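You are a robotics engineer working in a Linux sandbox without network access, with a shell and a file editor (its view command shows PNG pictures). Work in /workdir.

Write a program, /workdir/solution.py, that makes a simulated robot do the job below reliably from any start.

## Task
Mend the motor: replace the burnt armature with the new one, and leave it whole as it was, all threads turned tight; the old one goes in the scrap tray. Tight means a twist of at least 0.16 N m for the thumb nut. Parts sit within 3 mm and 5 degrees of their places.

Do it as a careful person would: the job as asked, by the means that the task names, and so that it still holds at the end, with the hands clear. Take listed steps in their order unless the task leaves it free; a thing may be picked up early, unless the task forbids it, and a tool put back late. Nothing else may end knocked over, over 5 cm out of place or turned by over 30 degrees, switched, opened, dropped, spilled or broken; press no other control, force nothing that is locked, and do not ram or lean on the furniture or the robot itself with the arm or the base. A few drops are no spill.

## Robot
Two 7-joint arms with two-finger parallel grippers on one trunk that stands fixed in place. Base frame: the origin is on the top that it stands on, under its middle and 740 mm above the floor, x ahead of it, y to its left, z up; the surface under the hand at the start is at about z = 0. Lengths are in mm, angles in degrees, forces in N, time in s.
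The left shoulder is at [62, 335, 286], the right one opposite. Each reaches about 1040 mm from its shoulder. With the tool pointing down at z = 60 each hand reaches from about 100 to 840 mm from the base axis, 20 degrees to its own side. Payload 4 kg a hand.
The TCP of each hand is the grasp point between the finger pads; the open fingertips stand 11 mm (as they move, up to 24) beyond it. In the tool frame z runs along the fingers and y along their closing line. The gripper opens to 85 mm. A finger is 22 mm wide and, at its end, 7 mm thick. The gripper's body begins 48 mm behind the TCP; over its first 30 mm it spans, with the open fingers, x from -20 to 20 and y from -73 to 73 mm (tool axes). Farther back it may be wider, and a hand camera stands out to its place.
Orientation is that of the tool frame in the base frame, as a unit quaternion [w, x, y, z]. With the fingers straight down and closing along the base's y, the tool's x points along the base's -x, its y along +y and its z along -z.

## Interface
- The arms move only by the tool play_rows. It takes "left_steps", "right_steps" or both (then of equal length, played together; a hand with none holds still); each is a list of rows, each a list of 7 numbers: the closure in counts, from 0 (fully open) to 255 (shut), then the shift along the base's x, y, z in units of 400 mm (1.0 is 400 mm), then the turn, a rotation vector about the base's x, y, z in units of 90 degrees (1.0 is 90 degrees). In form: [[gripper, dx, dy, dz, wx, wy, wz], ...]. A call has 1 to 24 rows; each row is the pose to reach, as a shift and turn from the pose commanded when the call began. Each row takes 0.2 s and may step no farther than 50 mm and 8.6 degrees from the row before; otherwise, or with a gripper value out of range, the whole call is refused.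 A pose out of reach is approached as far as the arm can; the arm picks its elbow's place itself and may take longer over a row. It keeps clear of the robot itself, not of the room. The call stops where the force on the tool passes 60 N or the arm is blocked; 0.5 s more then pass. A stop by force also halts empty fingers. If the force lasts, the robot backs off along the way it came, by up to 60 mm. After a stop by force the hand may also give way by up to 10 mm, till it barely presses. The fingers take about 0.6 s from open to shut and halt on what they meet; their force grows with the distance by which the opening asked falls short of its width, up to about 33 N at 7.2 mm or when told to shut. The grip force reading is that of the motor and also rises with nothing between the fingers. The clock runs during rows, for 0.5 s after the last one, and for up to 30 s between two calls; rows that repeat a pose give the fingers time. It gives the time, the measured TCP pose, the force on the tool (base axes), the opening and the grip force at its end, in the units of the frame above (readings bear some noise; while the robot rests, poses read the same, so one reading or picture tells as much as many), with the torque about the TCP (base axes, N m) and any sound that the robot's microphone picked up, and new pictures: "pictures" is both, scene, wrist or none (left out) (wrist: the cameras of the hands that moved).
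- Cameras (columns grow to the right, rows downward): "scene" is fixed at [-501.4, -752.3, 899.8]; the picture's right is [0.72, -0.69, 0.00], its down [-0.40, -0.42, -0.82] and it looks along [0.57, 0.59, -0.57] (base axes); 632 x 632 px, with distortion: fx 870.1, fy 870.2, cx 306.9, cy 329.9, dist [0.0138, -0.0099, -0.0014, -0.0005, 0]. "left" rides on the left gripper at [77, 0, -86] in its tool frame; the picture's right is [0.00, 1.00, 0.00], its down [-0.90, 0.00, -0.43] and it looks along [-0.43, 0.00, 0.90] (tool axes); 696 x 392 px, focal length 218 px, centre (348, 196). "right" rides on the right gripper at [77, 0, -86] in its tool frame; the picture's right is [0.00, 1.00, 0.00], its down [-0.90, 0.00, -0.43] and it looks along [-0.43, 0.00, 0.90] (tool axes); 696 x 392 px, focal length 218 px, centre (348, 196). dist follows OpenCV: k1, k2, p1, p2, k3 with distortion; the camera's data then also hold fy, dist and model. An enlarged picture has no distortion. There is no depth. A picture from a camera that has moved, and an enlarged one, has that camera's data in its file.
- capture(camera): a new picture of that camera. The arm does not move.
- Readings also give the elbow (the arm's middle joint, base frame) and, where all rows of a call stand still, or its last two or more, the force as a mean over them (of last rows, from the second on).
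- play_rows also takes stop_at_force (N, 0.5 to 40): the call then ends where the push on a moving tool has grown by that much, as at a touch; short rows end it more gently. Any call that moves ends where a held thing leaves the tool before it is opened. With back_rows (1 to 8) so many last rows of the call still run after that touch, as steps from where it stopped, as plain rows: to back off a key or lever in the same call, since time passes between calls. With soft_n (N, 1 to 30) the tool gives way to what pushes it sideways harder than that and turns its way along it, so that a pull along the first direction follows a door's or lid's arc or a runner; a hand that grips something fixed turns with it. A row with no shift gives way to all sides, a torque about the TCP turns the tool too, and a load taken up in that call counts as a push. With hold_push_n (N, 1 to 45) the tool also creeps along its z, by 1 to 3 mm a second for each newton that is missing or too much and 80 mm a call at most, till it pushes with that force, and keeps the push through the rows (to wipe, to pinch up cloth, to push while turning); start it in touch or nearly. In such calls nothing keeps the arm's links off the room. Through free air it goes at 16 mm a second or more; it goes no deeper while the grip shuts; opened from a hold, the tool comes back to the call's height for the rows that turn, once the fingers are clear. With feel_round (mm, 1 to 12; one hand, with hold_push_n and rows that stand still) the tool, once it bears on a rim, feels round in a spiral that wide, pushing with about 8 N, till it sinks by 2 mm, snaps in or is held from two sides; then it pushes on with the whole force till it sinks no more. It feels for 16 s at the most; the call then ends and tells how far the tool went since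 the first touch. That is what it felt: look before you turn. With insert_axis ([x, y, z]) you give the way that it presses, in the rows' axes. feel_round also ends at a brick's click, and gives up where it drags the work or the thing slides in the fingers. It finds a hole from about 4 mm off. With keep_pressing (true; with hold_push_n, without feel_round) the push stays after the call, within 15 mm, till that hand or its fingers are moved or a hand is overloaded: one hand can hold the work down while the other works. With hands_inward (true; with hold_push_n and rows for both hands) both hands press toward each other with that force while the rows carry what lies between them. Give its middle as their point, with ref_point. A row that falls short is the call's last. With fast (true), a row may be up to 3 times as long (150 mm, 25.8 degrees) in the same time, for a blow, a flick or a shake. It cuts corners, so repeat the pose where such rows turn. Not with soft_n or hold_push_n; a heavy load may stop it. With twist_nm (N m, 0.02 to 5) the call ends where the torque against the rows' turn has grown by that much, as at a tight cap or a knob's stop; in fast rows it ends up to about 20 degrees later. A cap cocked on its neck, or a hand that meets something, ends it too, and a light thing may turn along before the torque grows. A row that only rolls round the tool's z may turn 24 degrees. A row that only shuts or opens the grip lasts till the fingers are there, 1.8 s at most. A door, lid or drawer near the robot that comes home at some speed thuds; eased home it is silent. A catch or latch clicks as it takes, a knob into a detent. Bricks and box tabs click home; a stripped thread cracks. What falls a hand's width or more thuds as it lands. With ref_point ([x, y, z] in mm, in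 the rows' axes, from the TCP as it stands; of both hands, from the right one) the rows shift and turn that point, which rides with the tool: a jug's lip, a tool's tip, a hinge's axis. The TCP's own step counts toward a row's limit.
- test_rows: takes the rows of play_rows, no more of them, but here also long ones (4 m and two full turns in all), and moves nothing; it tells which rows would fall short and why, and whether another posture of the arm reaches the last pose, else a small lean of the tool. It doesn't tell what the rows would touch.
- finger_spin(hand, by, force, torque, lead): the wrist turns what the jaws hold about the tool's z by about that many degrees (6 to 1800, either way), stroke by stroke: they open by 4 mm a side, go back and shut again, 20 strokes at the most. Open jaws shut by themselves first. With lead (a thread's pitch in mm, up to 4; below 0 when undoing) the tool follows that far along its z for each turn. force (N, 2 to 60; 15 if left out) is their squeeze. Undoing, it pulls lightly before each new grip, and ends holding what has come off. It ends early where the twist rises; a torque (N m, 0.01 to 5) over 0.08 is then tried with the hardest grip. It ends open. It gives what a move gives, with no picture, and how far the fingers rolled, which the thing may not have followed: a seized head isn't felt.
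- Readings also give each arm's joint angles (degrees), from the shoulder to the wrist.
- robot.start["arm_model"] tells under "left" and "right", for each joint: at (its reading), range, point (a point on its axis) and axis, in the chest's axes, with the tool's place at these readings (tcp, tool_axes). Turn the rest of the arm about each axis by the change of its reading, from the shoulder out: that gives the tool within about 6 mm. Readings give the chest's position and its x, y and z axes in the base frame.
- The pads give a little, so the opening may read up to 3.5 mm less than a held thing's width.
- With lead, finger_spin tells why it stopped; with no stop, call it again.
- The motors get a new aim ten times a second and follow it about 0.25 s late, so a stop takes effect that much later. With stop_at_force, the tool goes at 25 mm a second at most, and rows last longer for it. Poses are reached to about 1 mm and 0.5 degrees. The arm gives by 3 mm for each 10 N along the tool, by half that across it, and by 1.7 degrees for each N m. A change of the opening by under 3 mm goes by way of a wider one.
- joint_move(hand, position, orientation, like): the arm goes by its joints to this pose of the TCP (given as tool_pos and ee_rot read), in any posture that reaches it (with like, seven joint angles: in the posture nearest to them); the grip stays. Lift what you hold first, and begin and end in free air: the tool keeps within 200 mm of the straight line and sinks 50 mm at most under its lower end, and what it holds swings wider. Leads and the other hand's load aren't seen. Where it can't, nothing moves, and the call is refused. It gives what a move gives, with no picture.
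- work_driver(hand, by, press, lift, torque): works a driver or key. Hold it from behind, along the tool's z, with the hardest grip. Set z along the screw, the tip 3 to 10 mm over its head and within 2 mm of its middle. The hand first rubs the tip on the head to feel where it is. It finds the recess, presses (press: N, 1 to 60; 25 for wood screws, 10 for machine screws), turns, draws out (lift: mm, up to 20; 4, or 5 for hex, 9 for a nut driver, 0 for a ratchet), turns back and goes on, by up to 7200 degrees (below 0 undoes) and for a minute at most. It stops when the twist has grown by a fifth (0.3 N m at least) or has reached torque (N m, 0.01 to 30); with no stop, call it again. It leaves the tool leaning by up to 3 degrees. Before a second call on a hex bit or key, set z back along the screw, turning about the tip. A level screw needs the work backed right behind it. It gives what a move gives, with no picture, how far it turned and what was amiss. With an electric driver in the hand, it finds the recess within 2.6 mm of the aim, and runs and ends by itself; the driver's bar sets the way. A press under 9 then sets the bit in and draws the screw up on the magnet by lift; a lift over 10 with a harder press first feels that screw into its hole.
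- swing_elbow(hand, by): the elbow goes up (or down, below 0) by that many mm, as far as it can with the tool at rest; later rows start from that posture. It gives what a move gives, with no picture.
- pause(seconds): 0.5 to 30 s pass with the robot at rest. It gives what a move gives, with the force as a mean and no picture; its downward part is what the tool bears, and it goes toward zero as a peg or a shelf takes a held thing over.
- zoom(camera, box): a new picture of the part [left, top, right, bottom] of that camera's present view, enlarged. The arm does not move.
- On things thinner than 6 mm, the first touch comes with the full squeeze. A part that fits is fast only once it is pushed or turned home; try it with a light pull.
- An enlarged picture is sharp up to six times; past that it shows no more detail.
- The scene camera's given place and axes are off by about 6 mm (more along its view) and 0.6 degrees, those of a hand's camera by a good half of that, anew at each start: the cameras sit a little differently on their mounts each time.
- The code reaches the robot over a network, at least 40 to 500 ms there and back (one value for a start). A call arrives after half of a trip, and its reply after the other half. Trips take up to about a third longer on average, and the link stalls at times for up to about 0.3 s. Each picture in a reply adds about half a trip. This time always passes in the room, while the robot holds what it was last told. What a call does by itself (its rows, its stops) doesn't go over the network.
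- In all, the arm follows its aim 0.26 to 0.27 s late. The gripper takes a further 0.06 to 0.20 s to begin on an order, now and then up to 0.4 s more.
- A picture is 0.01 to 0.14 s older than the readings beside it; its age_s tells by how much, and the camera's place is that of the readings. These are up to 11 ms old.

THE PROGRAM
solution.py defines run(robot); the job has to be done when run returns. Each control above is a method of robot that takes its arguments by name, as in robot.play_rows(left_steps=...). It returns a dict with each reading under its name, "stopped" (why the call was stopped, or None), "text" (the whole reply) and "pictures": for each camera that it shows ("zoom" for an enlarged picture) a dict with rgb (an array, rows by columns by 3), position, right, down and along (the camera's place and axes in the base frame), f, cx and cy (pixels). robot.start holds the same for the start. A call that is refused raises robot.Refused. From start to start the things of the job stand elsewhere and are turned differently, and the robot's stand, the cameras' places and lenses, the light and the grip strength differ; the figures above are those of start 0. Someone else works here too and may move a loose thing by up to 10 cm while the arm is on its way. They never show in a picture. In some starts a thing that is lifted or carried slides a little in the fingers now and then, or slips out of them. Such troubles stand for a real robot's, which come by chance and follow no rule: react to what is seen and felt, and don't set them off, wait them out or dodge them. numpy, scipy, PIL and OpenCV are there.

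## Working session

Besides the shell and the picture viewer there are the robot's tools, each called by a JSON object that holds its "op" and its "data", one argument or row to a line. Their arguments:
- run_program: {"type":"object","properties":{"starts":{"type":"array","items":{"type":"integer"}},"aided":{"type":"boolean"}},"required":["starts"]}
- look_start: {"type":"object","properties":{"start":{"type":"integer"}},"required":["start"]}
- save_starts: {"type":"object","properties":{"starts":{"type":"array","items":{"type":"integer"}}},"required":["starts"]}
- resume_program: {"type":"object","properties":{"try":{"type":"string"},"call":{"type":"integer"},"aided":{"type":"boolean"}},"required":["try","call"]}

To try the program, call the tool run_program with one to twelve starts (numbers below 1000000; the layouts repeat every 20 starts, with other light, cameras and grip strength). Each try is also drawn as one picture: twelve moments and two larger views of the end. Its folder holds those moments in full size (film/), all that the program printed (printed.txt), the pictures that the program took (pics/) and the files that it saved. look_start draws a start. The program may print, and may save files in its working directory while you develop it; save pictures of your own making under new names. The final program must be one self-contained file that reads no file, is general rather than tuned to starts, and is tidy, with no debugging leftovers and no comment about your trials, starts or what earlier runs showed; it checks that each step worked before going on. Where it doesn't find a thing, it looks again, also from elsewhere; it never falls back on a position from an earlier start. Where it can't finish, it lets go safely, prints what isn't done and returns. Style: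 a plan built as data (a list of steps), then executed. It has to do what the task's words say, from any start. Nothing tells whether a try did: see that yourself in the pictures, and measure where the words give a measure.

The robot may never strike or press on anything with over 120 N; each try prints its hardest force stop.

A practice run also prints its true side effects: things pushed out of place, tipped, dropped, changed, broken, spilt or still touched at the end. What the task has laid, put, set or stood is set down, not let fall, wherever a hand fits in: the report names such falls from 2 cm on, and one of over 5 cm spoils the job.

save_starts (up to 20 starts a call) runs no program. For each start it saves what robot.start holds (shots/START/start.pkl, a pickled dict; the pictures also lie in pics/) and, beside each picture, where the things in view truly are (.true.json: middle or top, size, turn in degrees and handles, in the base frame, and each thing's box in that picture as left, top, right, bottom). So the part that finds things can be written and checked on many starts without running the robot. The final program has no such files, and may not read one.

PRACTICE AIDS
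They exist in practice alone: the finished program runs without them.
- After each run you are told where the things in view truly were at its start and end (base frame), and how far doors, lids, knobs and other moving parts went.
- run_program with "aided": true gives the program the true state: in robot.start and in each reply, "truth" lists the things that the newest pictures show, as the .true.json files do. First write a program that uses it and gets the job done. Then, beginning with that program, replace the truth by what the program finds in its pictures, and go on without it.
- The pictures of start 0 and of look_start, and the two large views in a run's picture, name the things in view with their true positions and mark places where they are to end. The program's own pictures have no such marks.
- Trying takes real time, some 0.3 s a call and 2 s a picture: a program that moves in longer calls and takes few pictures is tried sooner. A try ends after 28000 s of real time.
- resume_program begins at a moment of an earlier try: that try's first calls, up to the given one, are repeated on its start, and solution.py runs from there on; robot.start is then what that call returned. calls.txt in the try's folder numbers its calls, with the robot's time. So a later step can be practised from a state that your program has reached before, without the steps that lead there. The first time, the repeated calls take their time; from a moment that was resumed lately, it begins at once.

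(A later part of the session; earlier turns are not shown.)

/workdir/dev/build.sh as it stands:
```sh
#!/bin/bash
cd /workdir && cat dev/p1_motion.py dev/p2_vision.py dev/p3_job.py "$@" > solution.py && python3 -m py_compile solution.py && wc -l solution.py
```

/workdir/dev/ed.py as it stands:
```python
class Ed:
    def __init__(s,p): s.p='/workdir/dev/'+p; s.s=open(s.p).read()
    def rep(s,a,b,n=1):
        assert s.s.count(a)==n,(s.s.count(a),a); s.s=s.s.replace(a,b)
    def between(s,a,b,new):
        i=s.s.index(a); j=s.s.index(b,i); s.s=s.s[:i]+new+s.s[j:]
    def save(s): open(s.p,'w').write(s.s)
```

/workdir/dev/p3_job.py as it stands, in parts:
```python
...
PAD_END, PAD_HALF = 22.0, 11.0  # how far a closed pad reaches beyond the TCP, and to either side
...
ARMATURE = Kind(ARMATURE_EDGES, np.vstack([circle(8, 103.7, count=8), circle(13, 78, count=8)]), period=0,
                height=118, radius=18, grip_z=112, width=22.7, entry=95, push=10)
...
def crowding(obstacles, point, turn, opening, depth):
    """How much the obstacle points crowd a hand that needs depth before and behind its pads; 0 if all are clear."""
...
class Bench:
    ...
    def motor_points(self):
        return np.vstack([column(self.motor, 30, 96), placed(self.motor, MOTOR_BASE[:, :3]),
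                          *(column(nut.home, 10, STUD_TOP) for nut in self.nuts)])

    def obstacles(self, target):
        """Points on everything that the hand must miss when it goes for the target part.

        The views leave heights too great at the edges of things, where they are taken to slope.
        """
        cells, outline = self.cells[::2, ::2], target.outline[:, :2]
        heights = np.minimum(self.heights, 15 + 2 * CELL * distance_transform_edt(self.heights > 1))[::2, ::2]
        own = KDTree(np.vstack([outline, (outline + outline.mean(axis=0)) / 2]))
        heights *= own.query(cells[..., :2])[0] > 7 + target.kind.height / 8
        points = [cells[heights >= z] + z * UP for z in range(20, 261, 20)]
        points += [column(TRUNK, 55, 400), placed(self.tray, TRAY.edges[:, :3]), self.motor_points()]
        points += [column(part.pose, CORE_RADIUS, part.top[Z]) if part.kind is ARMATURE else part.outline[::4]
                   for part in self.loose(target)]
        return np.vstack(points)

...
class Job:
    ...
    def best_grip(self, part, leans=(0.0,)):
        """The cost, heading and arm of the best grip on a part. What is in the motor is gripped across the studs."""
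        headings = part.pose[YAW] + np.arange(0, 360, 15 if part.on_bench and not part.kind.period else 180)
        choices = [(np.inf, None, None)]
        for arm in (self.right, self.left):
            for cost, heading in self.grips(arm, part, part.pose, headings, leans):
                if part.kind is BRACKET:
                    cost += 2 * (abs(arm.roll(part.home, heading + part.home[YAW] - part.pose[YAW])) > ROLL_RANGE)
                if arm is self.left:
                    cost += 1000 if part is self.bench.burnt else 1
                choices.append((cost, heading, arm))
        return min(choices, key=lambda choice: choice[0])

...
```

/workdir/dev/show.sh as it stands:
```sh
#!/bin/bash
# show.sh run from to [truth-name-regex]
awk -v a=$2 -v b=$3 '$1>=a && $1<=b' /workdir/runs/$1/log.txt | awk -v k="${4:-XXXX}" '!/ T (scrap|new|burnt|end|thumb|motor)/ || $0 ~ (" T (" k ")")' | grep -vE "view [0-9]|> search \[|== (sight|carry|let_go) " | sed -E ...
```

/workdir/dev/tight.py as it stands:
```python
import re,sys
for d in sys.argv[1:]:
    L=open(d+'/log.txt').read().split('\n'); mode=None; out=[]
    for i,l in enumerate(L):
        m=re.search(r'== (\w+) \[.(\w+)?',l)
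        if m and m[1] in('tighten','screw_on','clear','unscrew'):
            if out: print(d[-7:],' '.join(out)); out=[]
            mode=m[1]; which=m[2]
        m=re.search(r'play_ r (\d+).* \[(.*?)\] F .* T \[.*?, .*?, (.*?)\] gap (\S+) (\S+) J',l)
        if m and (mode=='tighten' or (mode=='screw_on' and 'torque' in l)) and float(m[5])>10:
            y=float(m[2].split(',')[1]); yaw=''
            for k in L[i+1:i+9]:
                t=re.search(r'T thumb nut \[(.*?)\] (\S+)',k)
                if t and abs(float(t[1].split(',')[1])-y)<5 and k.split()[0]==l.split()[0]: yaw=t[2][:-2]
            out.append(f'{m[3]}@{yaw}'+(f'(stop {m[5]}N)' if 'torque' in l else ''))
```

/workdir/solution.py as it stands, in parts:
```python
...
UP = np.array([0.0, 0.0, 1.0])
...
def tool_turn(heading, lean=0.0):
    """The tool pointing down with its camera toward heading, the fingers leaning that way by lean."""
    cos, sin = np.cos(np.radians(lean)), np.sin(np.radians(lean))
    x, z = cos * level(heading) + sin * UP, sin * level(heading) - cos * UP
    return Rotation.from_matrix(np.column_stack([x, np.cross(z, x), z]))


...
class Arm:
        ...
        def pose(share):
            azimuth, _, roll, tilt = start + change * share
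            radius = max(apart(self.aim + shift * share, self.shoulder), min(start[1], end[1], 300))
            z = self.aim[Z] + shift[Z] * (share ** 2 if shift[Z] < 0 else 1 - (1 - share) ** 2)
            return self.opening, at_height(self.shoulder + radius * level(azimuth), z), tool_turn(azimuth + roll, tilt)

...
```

```bash
cd /workdir && cp dev/p3_job.py dev/p3_057.py && python3 - <<'E'
import sys; sys.path.insert(0,'dev')
from ed import Ed
e=Ed('p3_job.py')
e.rep('''    def obstacles(self, target):
''','''    def motor_blocks(self, part, heading):
        """Whether a hand that comes down for a low part on the bench would run into the motor."""
        point = part.pose[:3] + part.kind.grip_z * UP
        return (part.on_bench and part.kind is not ARMATURE
                and crowding(self.motor_points(), point, tool_turn(heading), part.kind.opening, PAD_HALF) > 15)

    def obstacles(self, target):
''')
e.rep('''        choices = [(np.inf, None, None)]
''','''        headings = [heading for heading in headings if not self.bench.motor_blocks(part, heading)]
        choices = [(np.inf, None, None)]
''')
e.save()
E
dev/build.sh dev/hook.py && awk 'length>120' dev/p?_[mvj]*.py; python3 -m pyflakes solution.py 2>&1 | head; ls runs | tail -8; ls runs/055_start127/ | head -30
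```

```text
1549 solution.py
python3.13: No module named pyflakes
055_start126
055_start127
055_start128
055_start129
055_start130
055_start131
056_start131
057_start127
calls.txt
film
film.png
log.txt
pics
printed.txt
solution.py
state_10.pkl
state_111.pkl
state_119.pkl
state_165.pkl
state_170.pkl
state_178.pkl
state_23.pkl
state_231.pkl
state_35.pkl
state_448.pkl
state_47.pkl
state_563.pkl
state_699.pkl
state_76.pkl
state_83.pkl
views.pkl
```

{"op": "run_program", "data": {
  "starts": [132,133,134,135,136,137,138,139,140,141,142,143],
  "aided": false
}}

```text
start 132: the program ran to its end; ended at 966 s after 387 calls; force stops 0; side effects: none; picture: runs/058_start132/film.png
truly, at the start (base frame, mm): new armature middle [265.0, -119.0, 59.0], turned -79.0 degrees; end bracket middle [200.0, -60.0, 129.0], turned -90.0 degrees; thumb nut middle [200.0, -24.0, 139.0], turned -90.0 degrees; thumb nut middle [200.0, -96.0, 139.0], turned -90.0 degrees; burnt armature middle [200.0, -60.0, 75.0], turned -90.0 degrees; scrap tray top [177.0, 126.0, 4.0], turned -108.0 degrees; motor leaflet middle [562.0, -132.0, 133.0], turned -95.0 degrees; drill motor middle [350.0, 305.0, 53.0], turned 90.0 degrees; planet carrier middle [270.0, 265.0, 28.0], turned 140.0 degrees
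truly, at the end (base frame, mm): new armature middle [200.0, -60.0, 75.0], turned 11.0 degrees; end bracket middle [200.0, -59.0, 129.0], turned -90.0 degrees; thumb nut middle [200.0, -24.0, 139.0], turned 1.0 degrees; thumb nut middle [200.0, -96.0, 139.0], turned 132.0 degrees; burnt armature middle [183.0, 115.0, 21.0], turned 72.0 degrees; scrap tray top [177.0, 126.0, 4.0], turned -108.0 degrees; gearbox leaflet middle [549.0, 480.0, 133.0], turned -90.0 degrees; drill motor middle [350.0, 305.0, 53.0], turned 90.0 degrees; thrust washer middle [270.0, 345.0, 27.0], turned 90.0 degrees; motor leaflet middle [562.0, -132.0, 133.0], turned -95.0 degrees; planet carrier middle [270.0, 265.0, 28.0], turned 140.0 degrees; wooden parts board middle [270.0, 305.0, 28.0], turned -90.0 degrees; ring gear middle [335.0, 605.0, 22.0], turned 90.0 degrees; output spindle middle [190.0, 345.0, 43.0], turned 90.0 degrees
put the end bracket on: the end bracket is not where it was
The motor is mended.

start 133: the program ran to its end; ended at 983 s after 413 calls; force stops 0; side effects: none; picture: runs/058_start133/film.png
truly, at the start (base frame, mm): new armature middle [131.0, -37.0, 59.0], turned 41.0 degrees; end bracket middle [200.0, -60.0, 129.0], turned -90.0 degrees; thumb nut middle [200.0, -24.0, 139.0], turned -90.0 degrees; thumb nut middle [200.0, -96.0, 139.0], turned -90.0 degrees; burnt armature middle [200.0, -60.0, 75.0], turned -90.0 degrees; scrap tray top [280.0, 86.0, 4.0], turned -97.0 degrees; motor leaflet middle [565.0, 25.0, 133.0], turned -92.0 degrees; drill motor middle [350.0, 305.0, 53.0], turned 90.0 degrees; wooden armature block middle [210.0, -215.0, 14.0], turned -90.0 degrees; scrap tray middle [280.0, 86.0, 14.0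], turned -97.0 degrees
truly, at the end (base frame, mm): new armature middle [200.0, -60.0, 75.0], turned 131.0 degrees; end bracket middle [201.0, -60.0, 129.0], turned -90.0 degrees; thumb nut middle [200.0, -24.0, 139.0], turned 130.0 degrees; burnt armature middle [275.0, 83.0, 21.0], turned 83.0 degrees; scrap tray top [280.0, 86.0, 4.0], turned -97.0 degrees; gearbox leaflet middle [549.0, 480.0, 133.0], turned -90.0 degrees; drill motor middle [350.0, 305.0, 53.0], turned 90.0 degrees; thrust washer middle [270.0, 345.0, 27.0], turned 90.0 degrees; planet carrier middle [270.0, 265.0, 28.0], turned 140.0 degrees; wooden parts board middle [270.0, 305.0, 28.0], turned -90.0 degrees; output spindle middle [190.0, 345.0, 43.0], turned 90.0 degrees
lay the first nut aside: what the right hand held has slipped out
put the end bracket on: what the right hand held has slipped out
The motor is mended.

start 134: the program ran to its end; ended at 1010 s after 350 calls; force stops 0; side effects: none; picture: runs/058_start134/film.png
truly, at the start (base frame, mm): new armature middle [294.0, 8.0, 59.0], turned -31.0 degrees; end bracket middle [200.0, -10.0, 129.0], turned -90.0 degrees; thumb nut middle [200.0, 26.0, 139.0], turned -90.0 degrees; thumb nut middle [200.0, -46.0, 139.0], turned -90.0 degrees; burnt armature middle [200.0, -10.0, 75.0], turned -90.0 degrees; scrap tray top [199.0, 126.0, 4.0], turned -73.0 degrees; motor leaflet middle [501.0, -73.0, 133.0], turned -72.0 degrees; drill motor middle [350.0, 355.0, 53.0], turned 90.0 degrees; planet carrier middle [270.0, 315.0, 28.0], turned 140.0 degrees; thrust washer middle [270.0, 395.0, 27.0], turned 90.0 degrees; wooden parts board middle [270.0, 355.0, 28.0], turned -90.0 degrees; wooden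 armature block middle [210.0, -165.0, 14.0], turned -90.0 degrees; planet carrier middle [190.0, 315.0, 28.0], turned 115.0 degrees; scrap tray middle [199.0, 126.0, 14.0], turned -73.0 degrees; gearbox leaflet middle [549.0, 530.0, 133.0], turned -90.0 degrees
truly, at the end (base frame, mm): new armature middle [200.0, -10.0, 75.0], turned 29.0 degrees; end bracket middle [200.0, -10.0, 129.0], turned -90.0 degrees; thumb nut middle [200.0, 26.0, 139.0], turned -3.0 degrees; thumb nut middle [200.0, -46.0, 139.0], turned 130.0 degrees; burnt armature middle [204.0, 125.0, 21.0], turned -74.0 degrees; scrap tray top [199.0, 126.0, 4.0], turned -73.0 degrees; gearbox leaflet middle [549.0, 530.0, 133.0], turned -90.0 degrees; drill motor middle [350.0, 355.0, 53.0], turned 90.0 degrees; thrust washer middle [270.0, 395.0, 27.0], turned 90.0 degrees; planet carrier middle [270.0, 315.0, 28.0], turned 140.0 degrees; wooden parts board middle [270.0, 355.0, 28.0], turned -90.0 degrees; output spindle middle [190.0, 395.0, 43.0], turned 90.0 degrees; motor leaflet middle [501.0, -73.0, 133.0], turned -72.0 degrees
The motor is mended.

start 135: the program ran to its end; ended at 1043 s after 405 calls; force stops 0; side effects: none; picture: runs/058_start135/film.png
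truly, at the start (base frame, mm): new armature middle [307.0, -123.0, 59.0], turned -29.0 degrees; end bracket middle [200.0, 40.0, 129.0], turned -90.0 degrees; thumb nut middle [200.0, 76.0, 139.0], turned -90.0 degrees; thumb nut middle [200.0, 4.0, 139.0], turned -90.0 degrees; burnt armature middle [200.0, 40.0, 75.0], turned -90.0 degrees; scrap tray top [349.0, 30.0, 4.0], turned -168.0 degrees; drill motor middle [350.0, 405.0, 53.0], turned 90.0 degrees; planet carrier middle [270.0, 365.0, 28.0], turned 140.0 degrees; motor leaflet middle [554.0, -65.0, 133.0], turned -92.0 degrees; scrap tray middle [349.0, 30.0, 14.0], turned -168.0 degrees; wooden parts board middle [270.0, 405.0, 28.0], turned -90.0 degrees; thrust washer middle [270.0, 445.0, 27.0], turned 90.0 degrees; gearbox leaflet middle [549.0, 580.0, 133.0], turned -90.0 degrees; wooden armature block middle [210.0, -115.0, 14.0], turned -90.0 degrees; planet carrier middle [190.0, 365.0, 28.0], turned 115.0 degrees; output spindle middle [190.0, 445.0, 43.0], turned 90.0 degrees
truly, at the end (base frame, mm): new armature middle [200.0, 40.0, 75.0], turned 15.0 degrees; end bracket middle [199.0, 40.0, 129.0], turned -90.0 degrees; thumb nut middle [200.0, 76.0, 139.0], turned 1.0 degrees; thumb nut middle [200.0, 4.0, 139.0], turned -57.0 degrees; burnt armature middle [356.0, 24.0, 21.0], turned -1.0 degrees; scrap tray top [349.0, 30.0, 4.0], turned -168.0 degrees; drill motor middle [350.0, 405.0, 53.0], turned 90.0 degrees; gearbox leaflet middle [549.0, 580.0, 133.0], turned -90.0 degrees; planet carrier middle [270.0, 365.0, 28.0], turned 140.0 degrees; thrust washer middle [270.0, 445.0, 27.0], turned 90.0 degrees; wooden parts board middle [270.0, 405.0, 28.0], turned -90.0 degrees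; output spindle middle [190.0, 445.0, 43.0], turned 90.0 degrees; planet carrier middle [190.0, 365.0, 28.0], turned 115.0 degrees
put the end bracket on: the end bracket is not where it was
put the end bracket on: the end bracket had to be pushed clear first
The motor is mended.

start 136: the program ran to its end; ended at 944 s after 363 calls; force stops 0; side effects: none; picture: runs/058_start136/film.png
truly, at the start (base frame, mm): new armature middle [102.0, -130.0, 59.0], turned 29.0 degrees; end bracket middle [200.0, -60.0, 129.0], turned -90.0 degrees; thumb nut middle [200.0, -24.0, 139.0], turned -90.0 degrees; thumb nut middle [200.0, -96.0, 139.0], turned -90.0 degrees; burnt armature middle [200.0, -60.0, 75.0], turned -90.0 degrees; scrap tray top [151.0, 119.0, 4.0], turned -113.0 degrees; motor leaflet middle [537.0, -111.0, 133.0], turned -79.0 degrees; drill motor middle [350.0, 305.0, 53.0], turned 90.0 degrees; planet carrier middle [270.0, 265.0, 28.0], turned 140.0 degrees; wooden armature block middle [210.0, -215.0, 14.0], turned -90.0 degrees
truly, at the end (base frame, mm): new armature middle [200.0, -60.0, 75.0], turned 29.0 degrees; end bracket middle [200.0, -60.0, 129.0], turned -90.0 degrees; thumb nut middle [200.0, -24.0, 139.0], turned -1.0 degrees; burnt armature middle [159.0, 113.0, 21.0], turned 69.0 degrees; scrap tray top [151.0, 119.0, 4.0], turned -113.0 degrees; gearbox leaflet middle [549.0, 480.0, 133.0], turned -90.0 degrees; drill motor middle [350.0, 305.0, 53.0], turned 90.0 degrees; thrust washer middle [270.0, 345.0, 27.0], turned 90.0 degrees; motor leaflet middle [537.0, -111.0, 133.0], turned -79.0 degrees; planet carrier middle [270.0, 265.0, 28.0], turned 140.0 degrees; wooden parts board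 middle [270.0, 305.0, 28.0], turned -90.0 degrees; ring gear middle [335.0, 605.0, 22.0], turned 90.0 degrees; output spindle middle [190.0, 345.0, 43.0], turned 90.0 degrees
The motor is mended.

start 137: the program ran to its end; ended at 963 s after 354 calls; force stops 0; side effects: none; picture: runs/058_start137/film.png
truly, at the start (base frame, mm): new armature middle [121.0, -12.0, 59.0], turned 2.0 degrees; end bracket middle [200.0, 40.0, 129.0], turned -90.0 degrees; thumb nut middle [200.0, 76.0, 139.0], turned -90.0 degrees; thumb nut middle [200.0, 4.0, 139.0], turned -90.0 degrees; burnt armature middle [200.0, 40.0, 75.0], turned -90.0 degrees; scrap tray top [189.0, 229.0, 4.0], turned -95.0 degrees; drill motor middle [350.0, 405.0, 53.0], turned 90.0 degrees; gearbox leaflet middle [549.0, 580.0, 133.0], turned -90.0 degrees; motor leaflet middle [507.0, 70.0, 133.0], turned -74.0 degrees; thrust washer middle [270.0, 445.0, 27.0], turned 90.0 degrees; planet carrier middle [270.0, 365.0, 28.0], turned 140.0 degrees; wooden parts board middle [270.0, 405.0, 28.0], turned -90.0 degrees; output spindle middle [190.0, 445.0, 43.0], turned 90.0 degrees; planet carrier middle [190.0, 365.0, 28.0], turned 115.0 degrees; ring gear middle [335.0, 705.0, 22.0], turned 90.0 degrees
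truly, at the end (base frame, mm): new armature middle [200.0, 40.0, 75.0], turned 78.0 degrees; end bracket middle [200.0, 40.0, 129.0], turned -90.0 degrees; thumb nut middle [200.0, 76.0, 139.0], turned 2.0 degrees; thumb nut middle [200.0, 4.0, 139.0], turned -7.0 degrees; burnt armature middle [197.0, 221.0, 21.0], turned 83.0 degrees; scrap tray top [189.0, 229.0, 4.0], turned -95.0 degrees; drill motor middle [350.0, 405.0, 53.0], turned 90.0 degrees; gearbox leaflet middle [549.0, 580.0, 133.0], turned -90.0 degrees; planet carrier middle [270.0, 365.0, 28.0], turned 140.0 degrees; thrust washer middle [270.0, 445.0, 27.0], turned 90.0 degrees; wooden parts board middle [270.0, 405.0, 28.0], turned -90.0 degrees; output spindle middle [190.0, 445.0, 43.0], turned 90.0 degrees; planet carrier middle [190.0, 365.0, 28.0], turned 115.0 degrees; motor leaflet middle [507.0, 70.0, 133.0], turned -74.0 degrees
The motor is mended.

start 138: the program ran to its end; ended at 1102 s after 460 calls; force stops 0; side effects: none; picture: runs/058_start138/film.png
truly, at the start (base frame, mm): new armature middle [291.0, -125.0, 59.0], turned -44.0 degrees; end bracket middle [200.0, -60.0, 129.0], turned -90.0 degrees; thumb nut middle [200.0, -24.0, 139.0], turned -90.0 degrees; thumb nut middle [200.0, -96.0, 139.0], turned -90.0 degrees; burnt armature middle [200.0, -60.0, 75.0], turned -90.0 degrees; scrap tray top [208.0, 78.0, 4.0], turned -86.0 degrees; motor leaflet middle [469.0, -36.0, 133.0], turned -86.0 degrees; drill motor middle [350.0, 305.0, 53.0], turned 90.0 degrees; wooden armature block middle [210.0, -215.0, 14.0], turned -90.0 degrees
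truly, at the end (base frame, mm): new armature middle [200.0, -60.0, 75.0], turned 16.0 degrees; end bracket middle [200.0, -60.0, 129.0], turned -90.0 degrees; thumb nut middle [200.0, -24.0, 139.0], turned -1.0 degrees; thumb nut middle [200.0, -96.0, 139.0], turned 154.0 degrees; burnt armature middle [218.0, 68.0, 21.0], turned 97.0 degrees; scrap tray top [208.0, 78.0, 4.0], turned -86.0 degrees; gearbox leaflet middle [549.0, 480.0, 133.0], turned -90.0 degrees; drill motor middle [350.0, 305.0, 53.0], turned 90.0 degrees; thrust washer middle [270.0, 345.0, 27.0], turned 90.0 degrees; planet carrier middle [270.0, 265.0, 28.0], turned 140.0 degrees; wooden parts board middle [270.0, 305.0, 28.0], turned -90.0 degrees; ring gear middle [335.0, 605.0, 22.0], turned 90.0 degrees; output spindle middle [190.0, 345.0, 43.0], turned 90.0 degrees
lay the first nut aside: the first nut has slipped out of the fingers
set the first nut on its stud: the first nut had to be pushed clear first
The motor is mended.

start 139: the program ran to its end; ended at 868 s after 344 calls; force stops 0; side effects: none; picture: runs/058_start139/film.png
truly, at the start (base frame, mm): new armature middle [141.0, -110.0, 59.0], turned -23.0 degrees; end bracket middle [200.0, 40.0, 129.0], turned -90.0 degrees; thumb nut middle [200.0, 76.0, 139.0], turned -90.0 degrees; thumb nut middle [200.0, 4.0, 139.0], turned -90.0 degrees; burnt armature middle [200.0, 40.0, 75.0], turned -90.0 degrees; scrap tray top [317.0, 101.0, 4.0], turned 163.0 degrees; motor leaflet middle [525.0, 76.0, 133.0], turned -95.0 degrees; drill motor middle [350.0, 405.0, 53.0], turned 90.0 degrees; planet carrier middle [270.0, 365.0, 28.0], turned 140.0 degrees; scrap tray middle [317.0, 101.0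, 14.0], turned 163.0 degrees; wooden armature block middle [210.0, -115.0, 14.0], turned -90.0 degrees; gearbox leaflet middle [548.0, 580.0, 133.0], turned -90.0 degrees; thrust washer middle [270.0, 445.0, 27.0], turned 90.0 degrees; wooden parts board middle [270.0, 405.0, 28.0], turned -90.0 degrees; planet carrier middle [190.0, 365.0, 28.0], turned 115.0 degrees
truly, at the end (base frame, mm): new armature middle [200.0, 40.0, 75.0], turned -8.0 degrees; end bracket middle [200.0, 40.0, 129.0], turned -90.0 degrees; thumb nut middle [200.0, 76.0, 139.0], turned -1.0 degrees; thumb nut middle [200.0, 4.0, 139.0], turned 11.0 degrees; burnt armature middle [321.0, 91.0, 21.0], turned 176.0 degrees; scrap tray top [317.0, 101.0, 4.0], turned 163.0 degrees; drill motor middle [350.0, 405.0, 53.0], turned 90.0 degrees; gearbox leaflet middle [548.0, 580.0, 133.0], turned -90.0 degrees; planet carrier middle [270.0, 365.0, 28.0], turned 140.0 degrees; thrust washer middle [270.0, 445.0, 27.0], turned 90.0 degrees; wooden parts board middle [270.0, 405.0, 28.0], turned -90.0 degrees; output spindle middle [190.0, 445.0, 43.0], turned 90.0 degrees; motor leaflet middle [525.0, 76.0, 133.0], turned -95.0 degrees; planet carrier middle [190.0, 365.0, 28.0], turned 115.0 degrees
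The motor is mended.

start 140: the program ran to its end; ended at 867 s after 341 calls; force stops 0; side effects: none; picture: runs/058_start140/film.png
truly, at the start (base frame, mm): new armature middle [124.0, -171.0, 59.0], turned 141.0 degrees; end bracket middle [200.0, -60.0, 129.0], turned -90.0 degrees; thumb nut middle [200.0, -24.0, 139.0], turned -90.0 degrees; thumb nut middle [200.0, -96.0, 139.0], turned -90.0 degrees; burnt armature middle [200.0, -60.0, 75.0], turned -90.0 degrees; scrap tray top [188.0, 103.0, 4.0], turned 69.0 degrees; motor leaflet middle [511.0, -104.0, 133.0], turned -88.0 degrees; wooden armature block middle [210.0, -215.0, 14.0], turned -90.0 degrees; drill motor middle [350.0, 305.0, 53.0], turned 90.0 degrees; planet carrier middle [270.0, 265.0, 28.0], turned 140.0 degrees; scrap tray middle [188.0, 103.0, 14.0], turned 69.0 degrees
truly, at the end (base frame, mm): new armature middle [200.0, -60.0, 75.0], turned 142.0 degrees; end bracket middle [200.0, -60.0, 129.0], turned -90.0 degrees; thumb nut middle [200.0, -24.0, 139.0], turned 5.0 degrees; thumb nut middle [200.0, -96.0, 139.0], turned 135.0 degrees; burnt armature middle [197.0, 103.0, 21.0], turned -112.0 degrees; scrap tray top [188.0, 103.0, 4.0], turned 69.0 degrees; gearbox leaflet middle [549.0, 480.0, 133.0], turned -90.0 degrees; drill motor middle [350.0, 305.0, 53.0], turned 90.0 degrees; thrust washer middle [270.0, 345.0, 27.0], turned 90.0 degrees; motor leaflet middle [511.0, -104.0, 133.0], turned -88.0 degrees; planet carrier middle [270.0, 265.0, 28.0], turned 140.0 degrees; wooden parts board middle [270.0, 305.0, 28.0], turned -90.0 degrees; ring gear middle [335.0, 605.0, 22.0], turned 90.0 degrees; output spindle middle [190.0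, 345.0, 43.0], turned 90.0 degrees
The motor is mended.

start 141: the program ran to its end; ended at 1031 s after 430 calls; force stops 0; side effects: none; picture: runs/058_start141/film.png
truly, at the start (base frame, mm): new armature middle [227.0, -288.0, 59.0], turned -142.0 degrees; end bracket middle [200.0, -60.0, 129.0], turned -90.0 degrees; thumb nut middle [200.0, -24.0, 139.0], turned -90.0 degrees; thumb nut middle [200.0, -96.0, 139.0], turned -90.0 degrees; burnt armature middle [200.0, -60.0, 75.0], turned -90.0 degrees; scrap tray top [212.0, 68.0, 4.0], turned -77.0 degrees; motor leaflet middle [522.0, -180.0, 133.0], turned -87.0 degrees; drill motor middle [350.0, 305.0, 53.0], turned 90.0 degrees; scrap tray middle [212.0, 68.0, 14.0], turned -77.0 degrees
truly, at the end (base frame, mm): new armature middle [200.0, -60.0, 75.0], turned -161.0 degrees; end bracket middle [200.0, -60.0, 129.0], turned -90.0 degrees; thumb nut middle [200.0, -24.0, 139.0], turned 87.0 degrees; thumb nut middle [200.0, -96.0, 139.0], turned 146.0 degrees; burnt armature middle [220.0, 72.0, 21.0], turned -78.0 degrees; scrap tray top [212.0, 68.0, 4.0], turned -77.0 degrees; gearbox leaflet middle [549.0, 480.0, 133.0], turned -90.0 degrees; drill motor middle [350.0, 305.0, 53.0], turned 90.0 degrees; motor leaflet middle [522.0, -180.0, 133.0], turned -87.0 degrees; thrust washer middle [270.0, 345.0, 27.0], turned 90.0 degrees; planet carrier middle [270.0, 265.0, 28.0], turned 140.0 degrees; wooden parts board middle [270.0, 305.0, 28.0], turned -90.0 degrees; ring gear middle [335.0, 605.0, 22.0], turned 90.0 degrees; output spindle middle [190.0, 345.0, 43.0], turned 90.0 degrees
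put the new armature in: the new armature had to be pushed clear first
The motor is mended.

start 142: the program ran to its end; ended at 868 s after 337 calls; force stops 0; side effects: none; picture: runs/058_start142/film.png
truly, at the start (base frame, mm): new armature middle [190.0, -197.0, 59.0], turned 88.0 degrees; end bracket middle [200.0, 40.0, 129.0], turned -90.0 degrees; thumb nut middle [200.0, 76.0, 139.0], turned -90.0 degrees; thumb nut middle [200.0, 4.0, 139.0], turned -90.0 degrees; burnt armature middle [200.0, 40.0, 75.0], turned -90.0 degrees; scrap tray top [286.0, 190.0, 4.0], turned -104.0 degrees; motor leaflet middle [534.0, 35.0, 133.0], turned -98.0 degrees; wooden armature block middle [210.0, -115.0, 14.0], turned -90.0 degrees; scrap tray middle [286.0, 190.0, 14.0], turned -104.0 degrees; drill motor middle [350.0, 405.0, 53.0], turned 90.0 degrees; planet carrier middle [270.0, 365.0, 28.0], turned 140.0 degrees; planet carrier middle [190.0, 365.0, 28.0], turned 115.0 degrees
truly, at the end (base frame, mm): new armature middle [200.0, 40.0, 75.0], turned 73.0 degrees; end bracket middle [200.0, 40.0, 129.0], turned -90.0 degrees; thumb nut middle [200.0, 76.0, 139.0], turned 1.0 degrees; thumb nut middle [200.0, 4.0, 139.0], turned 4.0 degrees; burnt armature middle [296.0, 190.0, 21.0], turned -104.0 degrees; scrap tray top [286.0, 190.0, 4.0], turned -104.0 degrees; drill motor middle [350.0, 405.0, 53.0], turned 90.0 degrees; gearbox leaflet middle [548.0, 580.0, 133.0], turned -90.0 degrees; planet carrier middle [270.0, 365.0, 28.0], turned 140.0 degrees; thrust washer middle [270.0, 445.0, 27.0], turned 90.0 degrees; wooden parts board middle [270.0, 405.0, 28.0], turned -90.0 degrees; output spindle middle [190.0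, 445.0, 43.0], turned 90.0 degrees; planet carrier middle [190.0, 365.0, 28.0], turned 115.0 degrees
The motor is mended.

start 143: the program ran to its end; ended at 1827 s after 620 calls; force stops 0; side effects: none; picture: runs/058_start143/film.png
truly, at the start (base frame, mm): new armature middle [115.0, -124.0, 59.0], turned -126.0 degrees; end bracket middle [200.0, 40.0, 129.0], turned -90.0 degrees; thumb nut middle [200.0, 76.0, 139.0], turned -90.0 degrees; thumb nut middle [200.0, 4.0, 139.0], turned -90.0 degrees; burnt armature middle [200.0, 40.0, 75.0], turned -90.0 degrees; scrap tray top [223.0, 179.0, 4.0], turned -82.0 degrees; motor leaflet middle [528.0, -16.0, 133.0], turned -90.0 degrees; drill motor middle [350.0, 405.0, 53.0], turned 90.0 degrees; wooden armature block middle [210.0, -115.0, 14.0], turned -90.0 degrees; planet carrier middle [270.0, 365.0, 28.0], turned 140.0 degrees; scrap tray middle [223.0, 179.0, 14.0], turned -82.0 degrees; thrust washer middle [270.0, 445.0, 27.0], turned 90.0 degrees; planet carrier middle [190.0, 365.0, 28.0], turned 115.0 degrees; wooden parts board middle [270.0, 405.0, 28.0], turned -90.0 degrees; output spindle middle [190.0, 445.0, 43.0], turned 90.0 degrees
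truly, at the end (base frame, mm): new armature middle [200.0, 40.0, 75.0], turned -126.0 degrees; end bracket middle [200.0, 40.0, 129.0], turned 91.0 degrees; thumb nut middle [200.0, 76.0, 139.0], turned 1.0 degrees; thumb nut middle [200.0, 4.0, 139.0], turned -23.0 degrees; burnt armature middle [234.0, 175.0, 21.0], turned 98.0 degrees; scrap tray top [223.0, 179.0, 4.0], turned -82.0 degrees; drill motor middle [350.0, 405.0, 53.0], turned 90.0 degrees; gearbox leaflet middle [548.0, 580.0, 133.0], turned -90.0 degrees; planet carrier middle [270.0, 365.0, 28.0], turned 140.0 degrees; thrust washer middle [270.0, 445.0, 27.0], turned 90.0 degrees; wooden parts board middle [270.0, 405.0, 28.0], turned -90.0 degrees; output spindle middle [190.0, 445.0, 43.0], turned 90.0 degrees; planet carrier middle [190.0, 365.0, 28.0], turned 115.0 degrees
lay the end bracket aside: what the right hand held has slipped out
put the end bracket on: the end bracket had to be pushed clear first
put the end bracket on: the end bracket had to be pushed clear first
put the end bracket on: the end bracket had to be pushed clear first
put the end bracket on: the end bracket had to be pushed clear first
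put the end bracket on: the end bracket had to be pushed clear first
put the end bracket on: the end bracket had to be pushed clear first
put the end bracket on: what the right hand held has slipped out
put the end bracket on: the hand met something at the end bracket
put the end bracket on: the end bracket had to be pushed clear first
set the first nut on its stud: the first nut is not where it was
The motor is mended.
```

```bash
cd /workdir; python3 dev/tight.py runs/058_start1* 2>&1 | tail -30; cat dev/s.sh; ls runs/058_start133/film
```

```text
tart132 0.02@ 0.0@ 0.01@ 0.01@ 0.04@ -0.02@ -0.02@ 0.05@ 0.0@ 0.0@ 0.02@ -0.02@ 0.0@ -0.02@ 0.01@ -0.04@ -0.01@ 0.06@ 0.03@ -0.1@(stop 38.7N) -0.01@ 0.26@ 0.28@
tart132 0.04@ -0.02@ 0.0@ 0.03@ -0.03@ 0.0@ 0.01@ 0.0@ 0.01@ 0.0@ 0.01@ -0.03@ -0.02@ 0.02@ 0.03@ -0.03@ -0.02@ 0.11@ -0.03@ -0.15@(stop 38.4N) -0.05@ -0.02@ 0.13@ 0.2@ 0.18@ 0.31@ 0.26@
tart133 -0.01@ 0.04@ 0.01@ -0.03@ -0.06@ 0.04@ 0.0@ -0.01@ 0.04@ 0.0@ 0.02@ 0.03@ -0.01@ 0.03@ -0.04@ -0.02@ -0.01@ 0.01@ -0.02@ -0.14@(stop 34.5N) -0.04@ 0.22@ 0.23@ 0.21@ 0.21@ 0.18@ 0.14@ 0.16@ 0.26@ 0.32@
tart133 0.01@ -0.01@ 0.03@ -0.02@ 0.01@ 0.0@ -0.01@ -0.01@ 0.01@ 0.0@ 0.01@ 0.02@ -0.04@ 0.01@ 0.03@ 0.01@ 0.03@ 0.08@ 0.07@ -0.07@(stop 35.1N) -0.04@ 0.21@ 0.11@ 0.17@ 0.42@
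tart134 0.03@ -0.06@ 0.02@ -0.01@ 0.03@ -0.02@ 0.02@ -0.02@ 0.03@ -0.02@ 0.01@ 0.03@ 0.04@ -0.01@ 0.01@ -0.06@ 0.0@ -0.01@ -0.01@ -0.01@(stop 32.8N) -0.04@ 0.09@ 0.17@ 0.18@ 0.23@ 0.22@ 0.03@ 0.13@ 0.12@ 0.28@ 0.16@ 0.4@
tart134 0.0@ 0.01@ 0.0@ 0.0@ 0.03@ 0.01@ 0.01@ -0.02@ -0.01@ 0.03@ 0.0@ 0.0@ -0.04@ 0.0@ 0.03@ 0.04@ 0.02@ 0.02@ 0.0@ -0.12@(stop 33.2N) -0.03@ 0.28@ 0.24@
tart135 0.04@ -0.01@ -0.01@ -0.05@ 0.03@ -0.02@ 0.02@ 0.02@ -0.01@ 0.0@ 0.02@ 0.03@ 0.01@ -0.02@ 0.0@ 0.01@ 0.03@ 0.03@ 0.05@ -0.17@(stop 42.4N) -0.03@ 0.06@ 0.14@ 0.12@ 0.18@ 0.31@ 0.3@
tart135 -0.02@ 0.06@ -0.01@ 0.02@ 0.0@ 0.02@ 0.0@ 0.01@ 0.02@ -0.01@ 0.04@ -0.03@ 0.03@ 0.02@ 0.01@ 0.02@ 0.01@ -0.06@ 0.03@ -0.14@(stop 42.5N) 0.01@ 0.24@ 0.18@ 0.09@ -0.03@ 0.15@ 0.27@ 0.26@
tart136 0.01@ 0.0@ -0.04@ 0.06@ 0.02@ 0.02@ -0.02@ 0.05@ 0.01@ -0.01@ 0.02@ 0.01@ -0.03@ -0.01@ 0.01@ -0.04@ 0.01@ 0.01@ -0.01@ -0.14@(stop 37.9N) -0.01@ 0.05@ 0.06@ 0.07@ 0.2@ 0.26@ 0.33@
tart136 -0.02@ 0.01@ 0.01@ -0.02@ 0.01@ 0.01@ 0.05@ -0.03@ -0.01@ -0.03@ 0.01@ 0.04@ 0.0@ 0.04@ 0.02@ -0.01@ 0.03@ 0.04@ 0.06@ -0.06@(stop 37.6N) 0.0@ 0.14@ 0.06@ 0.11@ 0.12@ 0.18@ 0.33@
tart137 0.01@ 0.0@ 0.0@ -0.01@ 0.0@ 0.0@ 0.03@ 0.01@ -0.01@ -0.05@ 0.01@ -0.02@ -0.01@ 0.0@ -0.02@ -0.05@ 0.0@ 0.07@ 0.03@ -0.13@(stop 44.5N) 0.0@ 0.2@ 0.31@
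tart137 0.01@ -0.02@ 0.02@ 0.03@ 0.0@ 0.0@ -0.04@ -0.01@ 0.04@ 0.0@ 0.01@ -0.02@ 0.04@ -0.01@ 0.02@ 0.02@ 0.03@ 0.04@ 0.03@ -0.11@(stop 44.9N) -0.03@ 0.28@ 0.26@
tart138 0.0@ 0.0@ 0.01@ -0.04@ 0.04@ 0.01@ 0.01@ 0.01@ 0.04@ -0.03@ 0.03@ 0.01@ -0.02@ 0.01@ 0.06@ 0.01@ -0.04@ 0.05@ 0.0@ -0.06@(stop 29.8N) -0.05@ 0.16@ 0.14@ 0.22@ 0.32@
tart138 -0.02@ 0.0@ 0.04@ 0.02@ 0.04@ -0.02@ 0.0@ 0.0@ 0.02@ 0.04@ 0.02@ -0.02@ 0.03@ 0.04@ -0.03@ 0.06@ -0.02@ 0.07@ 0.02@ -0.15@(stop 30.0N) -0.04@ 0.16@ 0.09@ 0.08@ 0.02@ 0.27@ 0.25@
tart139 -0.01@ -0.01@ 0.03@ -0.03@ 0.02@ -0.05@ 0.02@ -0.04@ -0.01@ 0.03@ 0.04@ -0.02@ 0.01@ -0.01@ 0.03@ -0.01@ 0.0@ 0.07@ 0.06@ -0.08@(stop 32.4N) -0.03@ 0.16@ 0.23@ 0.25@ 0.41@
tart139 -0.02@ 0.01@ 0.04@ 0.0@ 0.06@ 0.02@ 0.03@ 0.02@ -0.02@ 0.0@ 0.01@ -0.02@ 0.04@ 0.0@ 0.03@ -0.02@ 0.03@ -0.01@ 0.03@ -0.1@(stop 31.3N) -0.04@ 0.26@ 0.17@ 0.12@ 0.09@ 0.02@ 0.17@ 0.28@ 0.26@
tart140 -0.04@ -0.01@ 0.01@ -0.01@ -0.02@ 0.01@ 0.03@ 0.03@ 0.01@ 0.02@ 0.0@ -0.01@ -0.01@ 0.0@ 0.04@ 0.01@ -0.04@ 0.02@ 0.04@ -0.15@(stop 40.7N) -0.02@ 0.23@ 0.29@
tart140 0.0@ 0.03@ 0.03@ 0.0@ 0.01@ -0.01@ 0.04@ 0.01@ 0.03@ -0.02@ -0.02@ 0.01@ 0.01@ 0.02@ 0.04@ 0.02@ 0.02@ 0.1@ 0.07@ -0.27@(stop 40.2N) -0.09@ 0.08@ 0.05@ 0.18@ 0.3@ 0.33@
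tart141 -0.02@ 0.0@ 0.01@ 0.01@ 0.03@ 0.0@ 0.05@ 0.01@ -0.02@ -0.03@ 0.03@ 0.02@ 0.02@ 0.01@ 0.0@ -0.03@ 0.01@ 0.03@ -0.05@ -0.27@(stop 38.7N) -0.06@ 0.15@ 0.07@ 0.06@ 0.2@ 0.27@ 0.36@
tart141 0.0@ -0.05@ 0.01@ -0.04@ 0.02@ -0.04@ 0.0@ 0.0@ 0.01@ 0.03@ 0.01@ 0.02@ 0.05@ -0.04@ 0.02@ 0.0@ 0.02@ 0.03@ 0.04@ -0.15@(stop 38.9N) -0.06@ 0.09@ -0.01@ 0.11@ 0.21@ 0.22@ 0.25@ 0.37@
tart142 0.02@ 0.04@ 0.01@ 0.02@ -0.01@ -0.01@ 0.05@ 0.04@ 0.02@ 0.05@ 0.04@ 0.02@ -0.05@ 0.0@ 0.01@ -0.03@ 0.05@ 0.08@ 0.07@ -0.15@(stop 37.5N) -0.09@ 0.06@ 0.2@ 0.22@ 0.2@ 0.28@ 0.29@
tart142 -0.02@ 0.03@ 0.05@ 0.0@ -0.02@ -0.02@ 0.02@ 0.05@ 0.04@ -0.04@ 0.0@ 0.0@ 0.0@ 0.0@ 0.02@ 0.03@ -0.01@ 0.04@ 0.01@ -0.11@(stop 37.4N) 0.0@ 0.18@ 0.08@ 0.09@ 0.14@ 0.18@ 0.22@ 0.36@
tart143 -0.02@ 0.03@ -0.03@ -0.02@ 0.02@ 0.04@ 0.02@ 0.04@ 0.0@ 0.05@ 0.02@ -0.02@ 0.0@ 0.0@ 0.03@ -0.01@ 0.01@ 0.06@ 0.05@ -0.19@(stop 33.6N) -0.05@ 0.11@ 0.14@ 0.18@ 0.3@ 0.35@
tart143 -0.05@ 0.01@ 0.02@ 0.04@ 0.01@ 0.05@ 0.03@ -0.02@ 0.03@ 0.03@ -0.02@ 0.01@ -0.04@ 0.01@ 0.03@ -0.04@ 0.02@ 0.0@ 0.05@ -0.14@(stop 33.4N) -0.01@ 0.24@ 0.16@ 0.19@ 0.08@ 0.07@ 0.19@ 0.33@
#!/bin/bash
# s.sh run from to truth-regex : compact log
W=220 /workdir/dev/show.sh $1 $2 $3 "$4" | sed -E 's/ J \[[^]]*\]//; s/ T \[[^]]*\]//' | awk '{ if ($0 ~ / T (new|thumb|end|burnt|scrap|motor)/) { k=$5 $6 $7 $8 $9 $10; if (k in seen) next; seen[k]=1 }; print }' | grep -vE "== (take|reach_round|approach|back_off) " | awk '{ if ($0 ~ /!!/) { if (e) next; e=1 } else e=0; print }' | cut -c1-${C:-150}
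00_0s.png
01_47s.png
02_72s.png
03_124s.png
04_161s.png
05_229s.png
06_282s.png
07_397s.png
08_491s.png
09_712s.png
10_840s.png
11_983s.png
```

View /workdir/runs/058_start133/film.png

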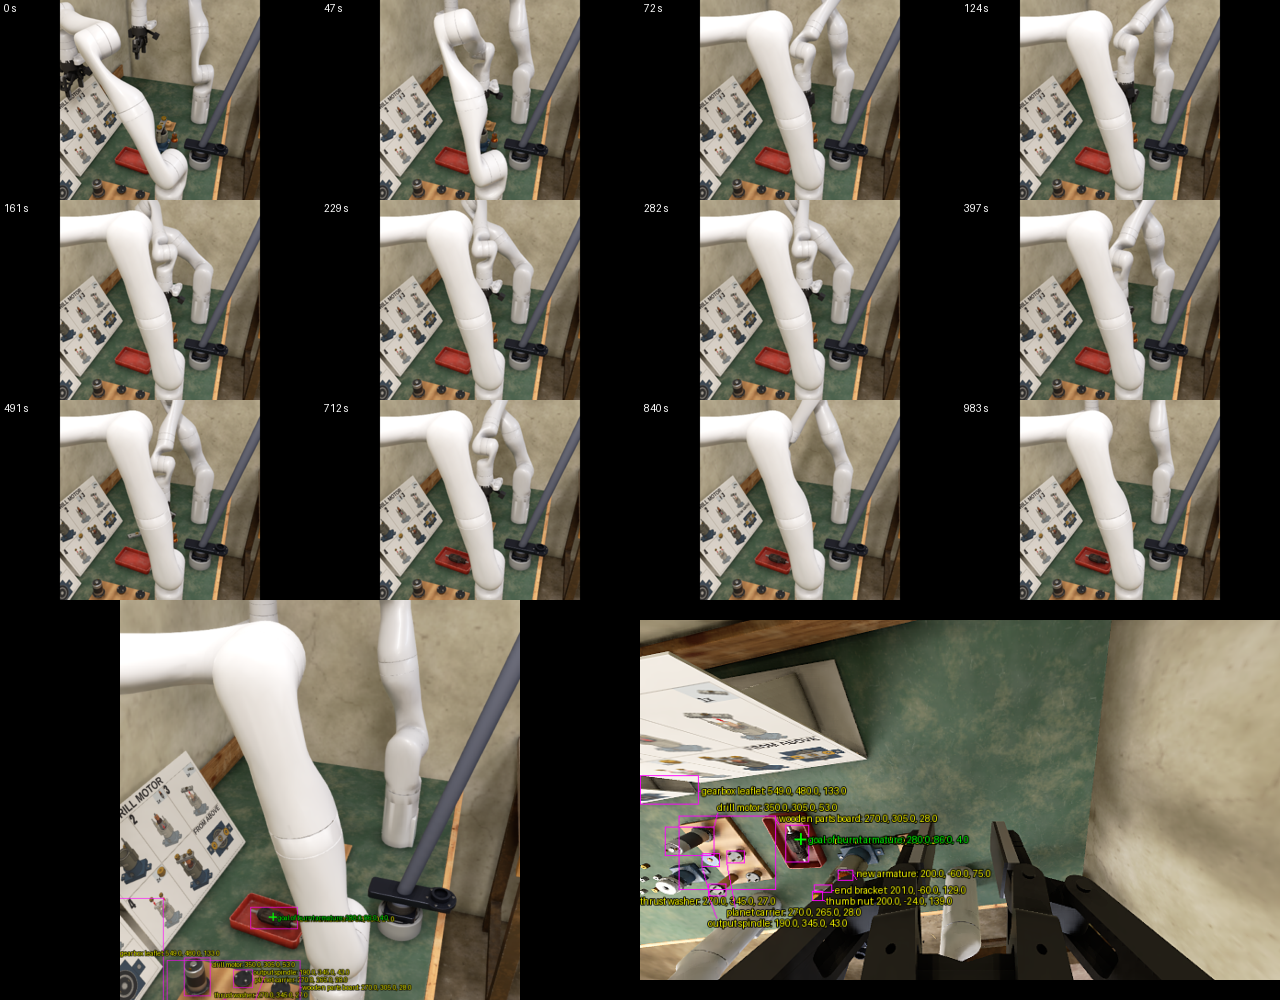

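```bash
cd /workdir && cat dev/h.py | head -40; cat dev/mont.py; for s in 133 136; do ls runs/058_start$s/pics/*.png | tail -2; tail -32 runs/058_start$s/log.txt | cut -c1-170 | grep -E "==|refine|STEP" ; done
```

```text
import sys,re; sys.path.insert(0,'/workdir/dev')
from lab import *
def cands(run,pt,after):
    out=[]
    for v in runviews('/workdir/runs/'+run):
        if v.n<after: continue
        u=v.project(np.array(pt,float)); h,w=v.rgb.shape[:2]
        if 30<u[0]<w-30 and 30<u[1]<h-30: out.append((v.scale(np.array(pt,float)),v))
    return [v for s,v in sorted(out,key=lambda t:-t[0])]
def crop(v,pt,r=24,S=300,items=()):
    u=v.project(np.array(pt,float))+.5; k=v.scale(np.array(pt,float))*r
    im=draw(v,[],1).transform((S,S),Image.EXTENT,(u[0]-k,u[1]-k,u[0]+k,u[1]+k),Image.BICUBIC); d=ImageDraw.Draw(im)
    for pose,edges in items:
        for a,b in (v.project(placed(pose,edges[:,:3]))+.5-u+k)*S/(2*k): d.ellipse([a-1,b-1,a+.6,b+.6],fill=(255,0,255))
    d.text((2,2),str(v.n),fill=(255,255,0))
    return im
def plainrun(run):
    """views of a run without the hook; mount refitted from the gauge pictures"""
    fs=sorted(glob.glob(f'/workdir/runs/{run}/pics/*zoom.png')); A=FakeArm(); vs={int(f[-12:-9]):mkview(f,A) for f in fs}
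    for n,v in vs.items(): v.n=n
    g=list(vs.values())[8:13]; pose,_=search_heights(list(vs.values())[:3],MOTOR,BENCH_MIDDLE,BENCH_REACH,2.0,np.arange(0,180,4))
    A.mount,_,ag=fit_mount(g,MOTOR,pose_at(at_height(pose,0),pose[YAW])); return vs
import sys
from PIL import Image, ImageDraw
def mont(files,out,cols=2,scale=1.0):
    ims=[Image.open(f).convert('RGB') for f in files]
    ims=[i.resize((int(i.width*scale),int(i.height*scale)),Image.LANCZOS) for i in ims]
    w=max(i.width for i in ims); 
    rows=[ims[k:k+cols] for k in range(0,len(ims),cols)]
    H=sum(max(i.height for i in r) for r in rows)
    W=Image.new('RGB',(w*cols,H)); y=0;k=0
    for r in rows:
        for j,i in enumerate(r):
            W.paste(i,(j*w,y)); ImageDraw.Draw(W).text((j*w+3,y+3),'/'.join(files[k].split('/')[-3::2]),fill=(255,255,0)); k+=1
        y+=max(i.height for i in r)
    W.save(out)
if __name__=='__main__':
    mont(sys.argv[4:],sys.argv[1],int(sys.argv[2]),float(sys.argv[3]))
runs/058_start133/pics/428_zoom.png
runs/058_start133/pics/461_zoom.png
 409  976.0 == check_seat ['right', 'second nut']
 409  976.0 == sight ['right', 'second nut', '']
 410  976.0 #### STEP take the hands away
 410  976.0 == clear []
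 410  976.0 == back_off []
runs/058_start136/pics/373_zoom.png
runs/058_start136/pics/409_zoom.png
 359  936.5 == check_seat ['right', 'second nut']
 359  936.5 == sight ['right', 'second nut', '']
 360  936.5 #### STEP take the hands away
 360  936.5 == clear []
 360  936.5 == back_off []
```

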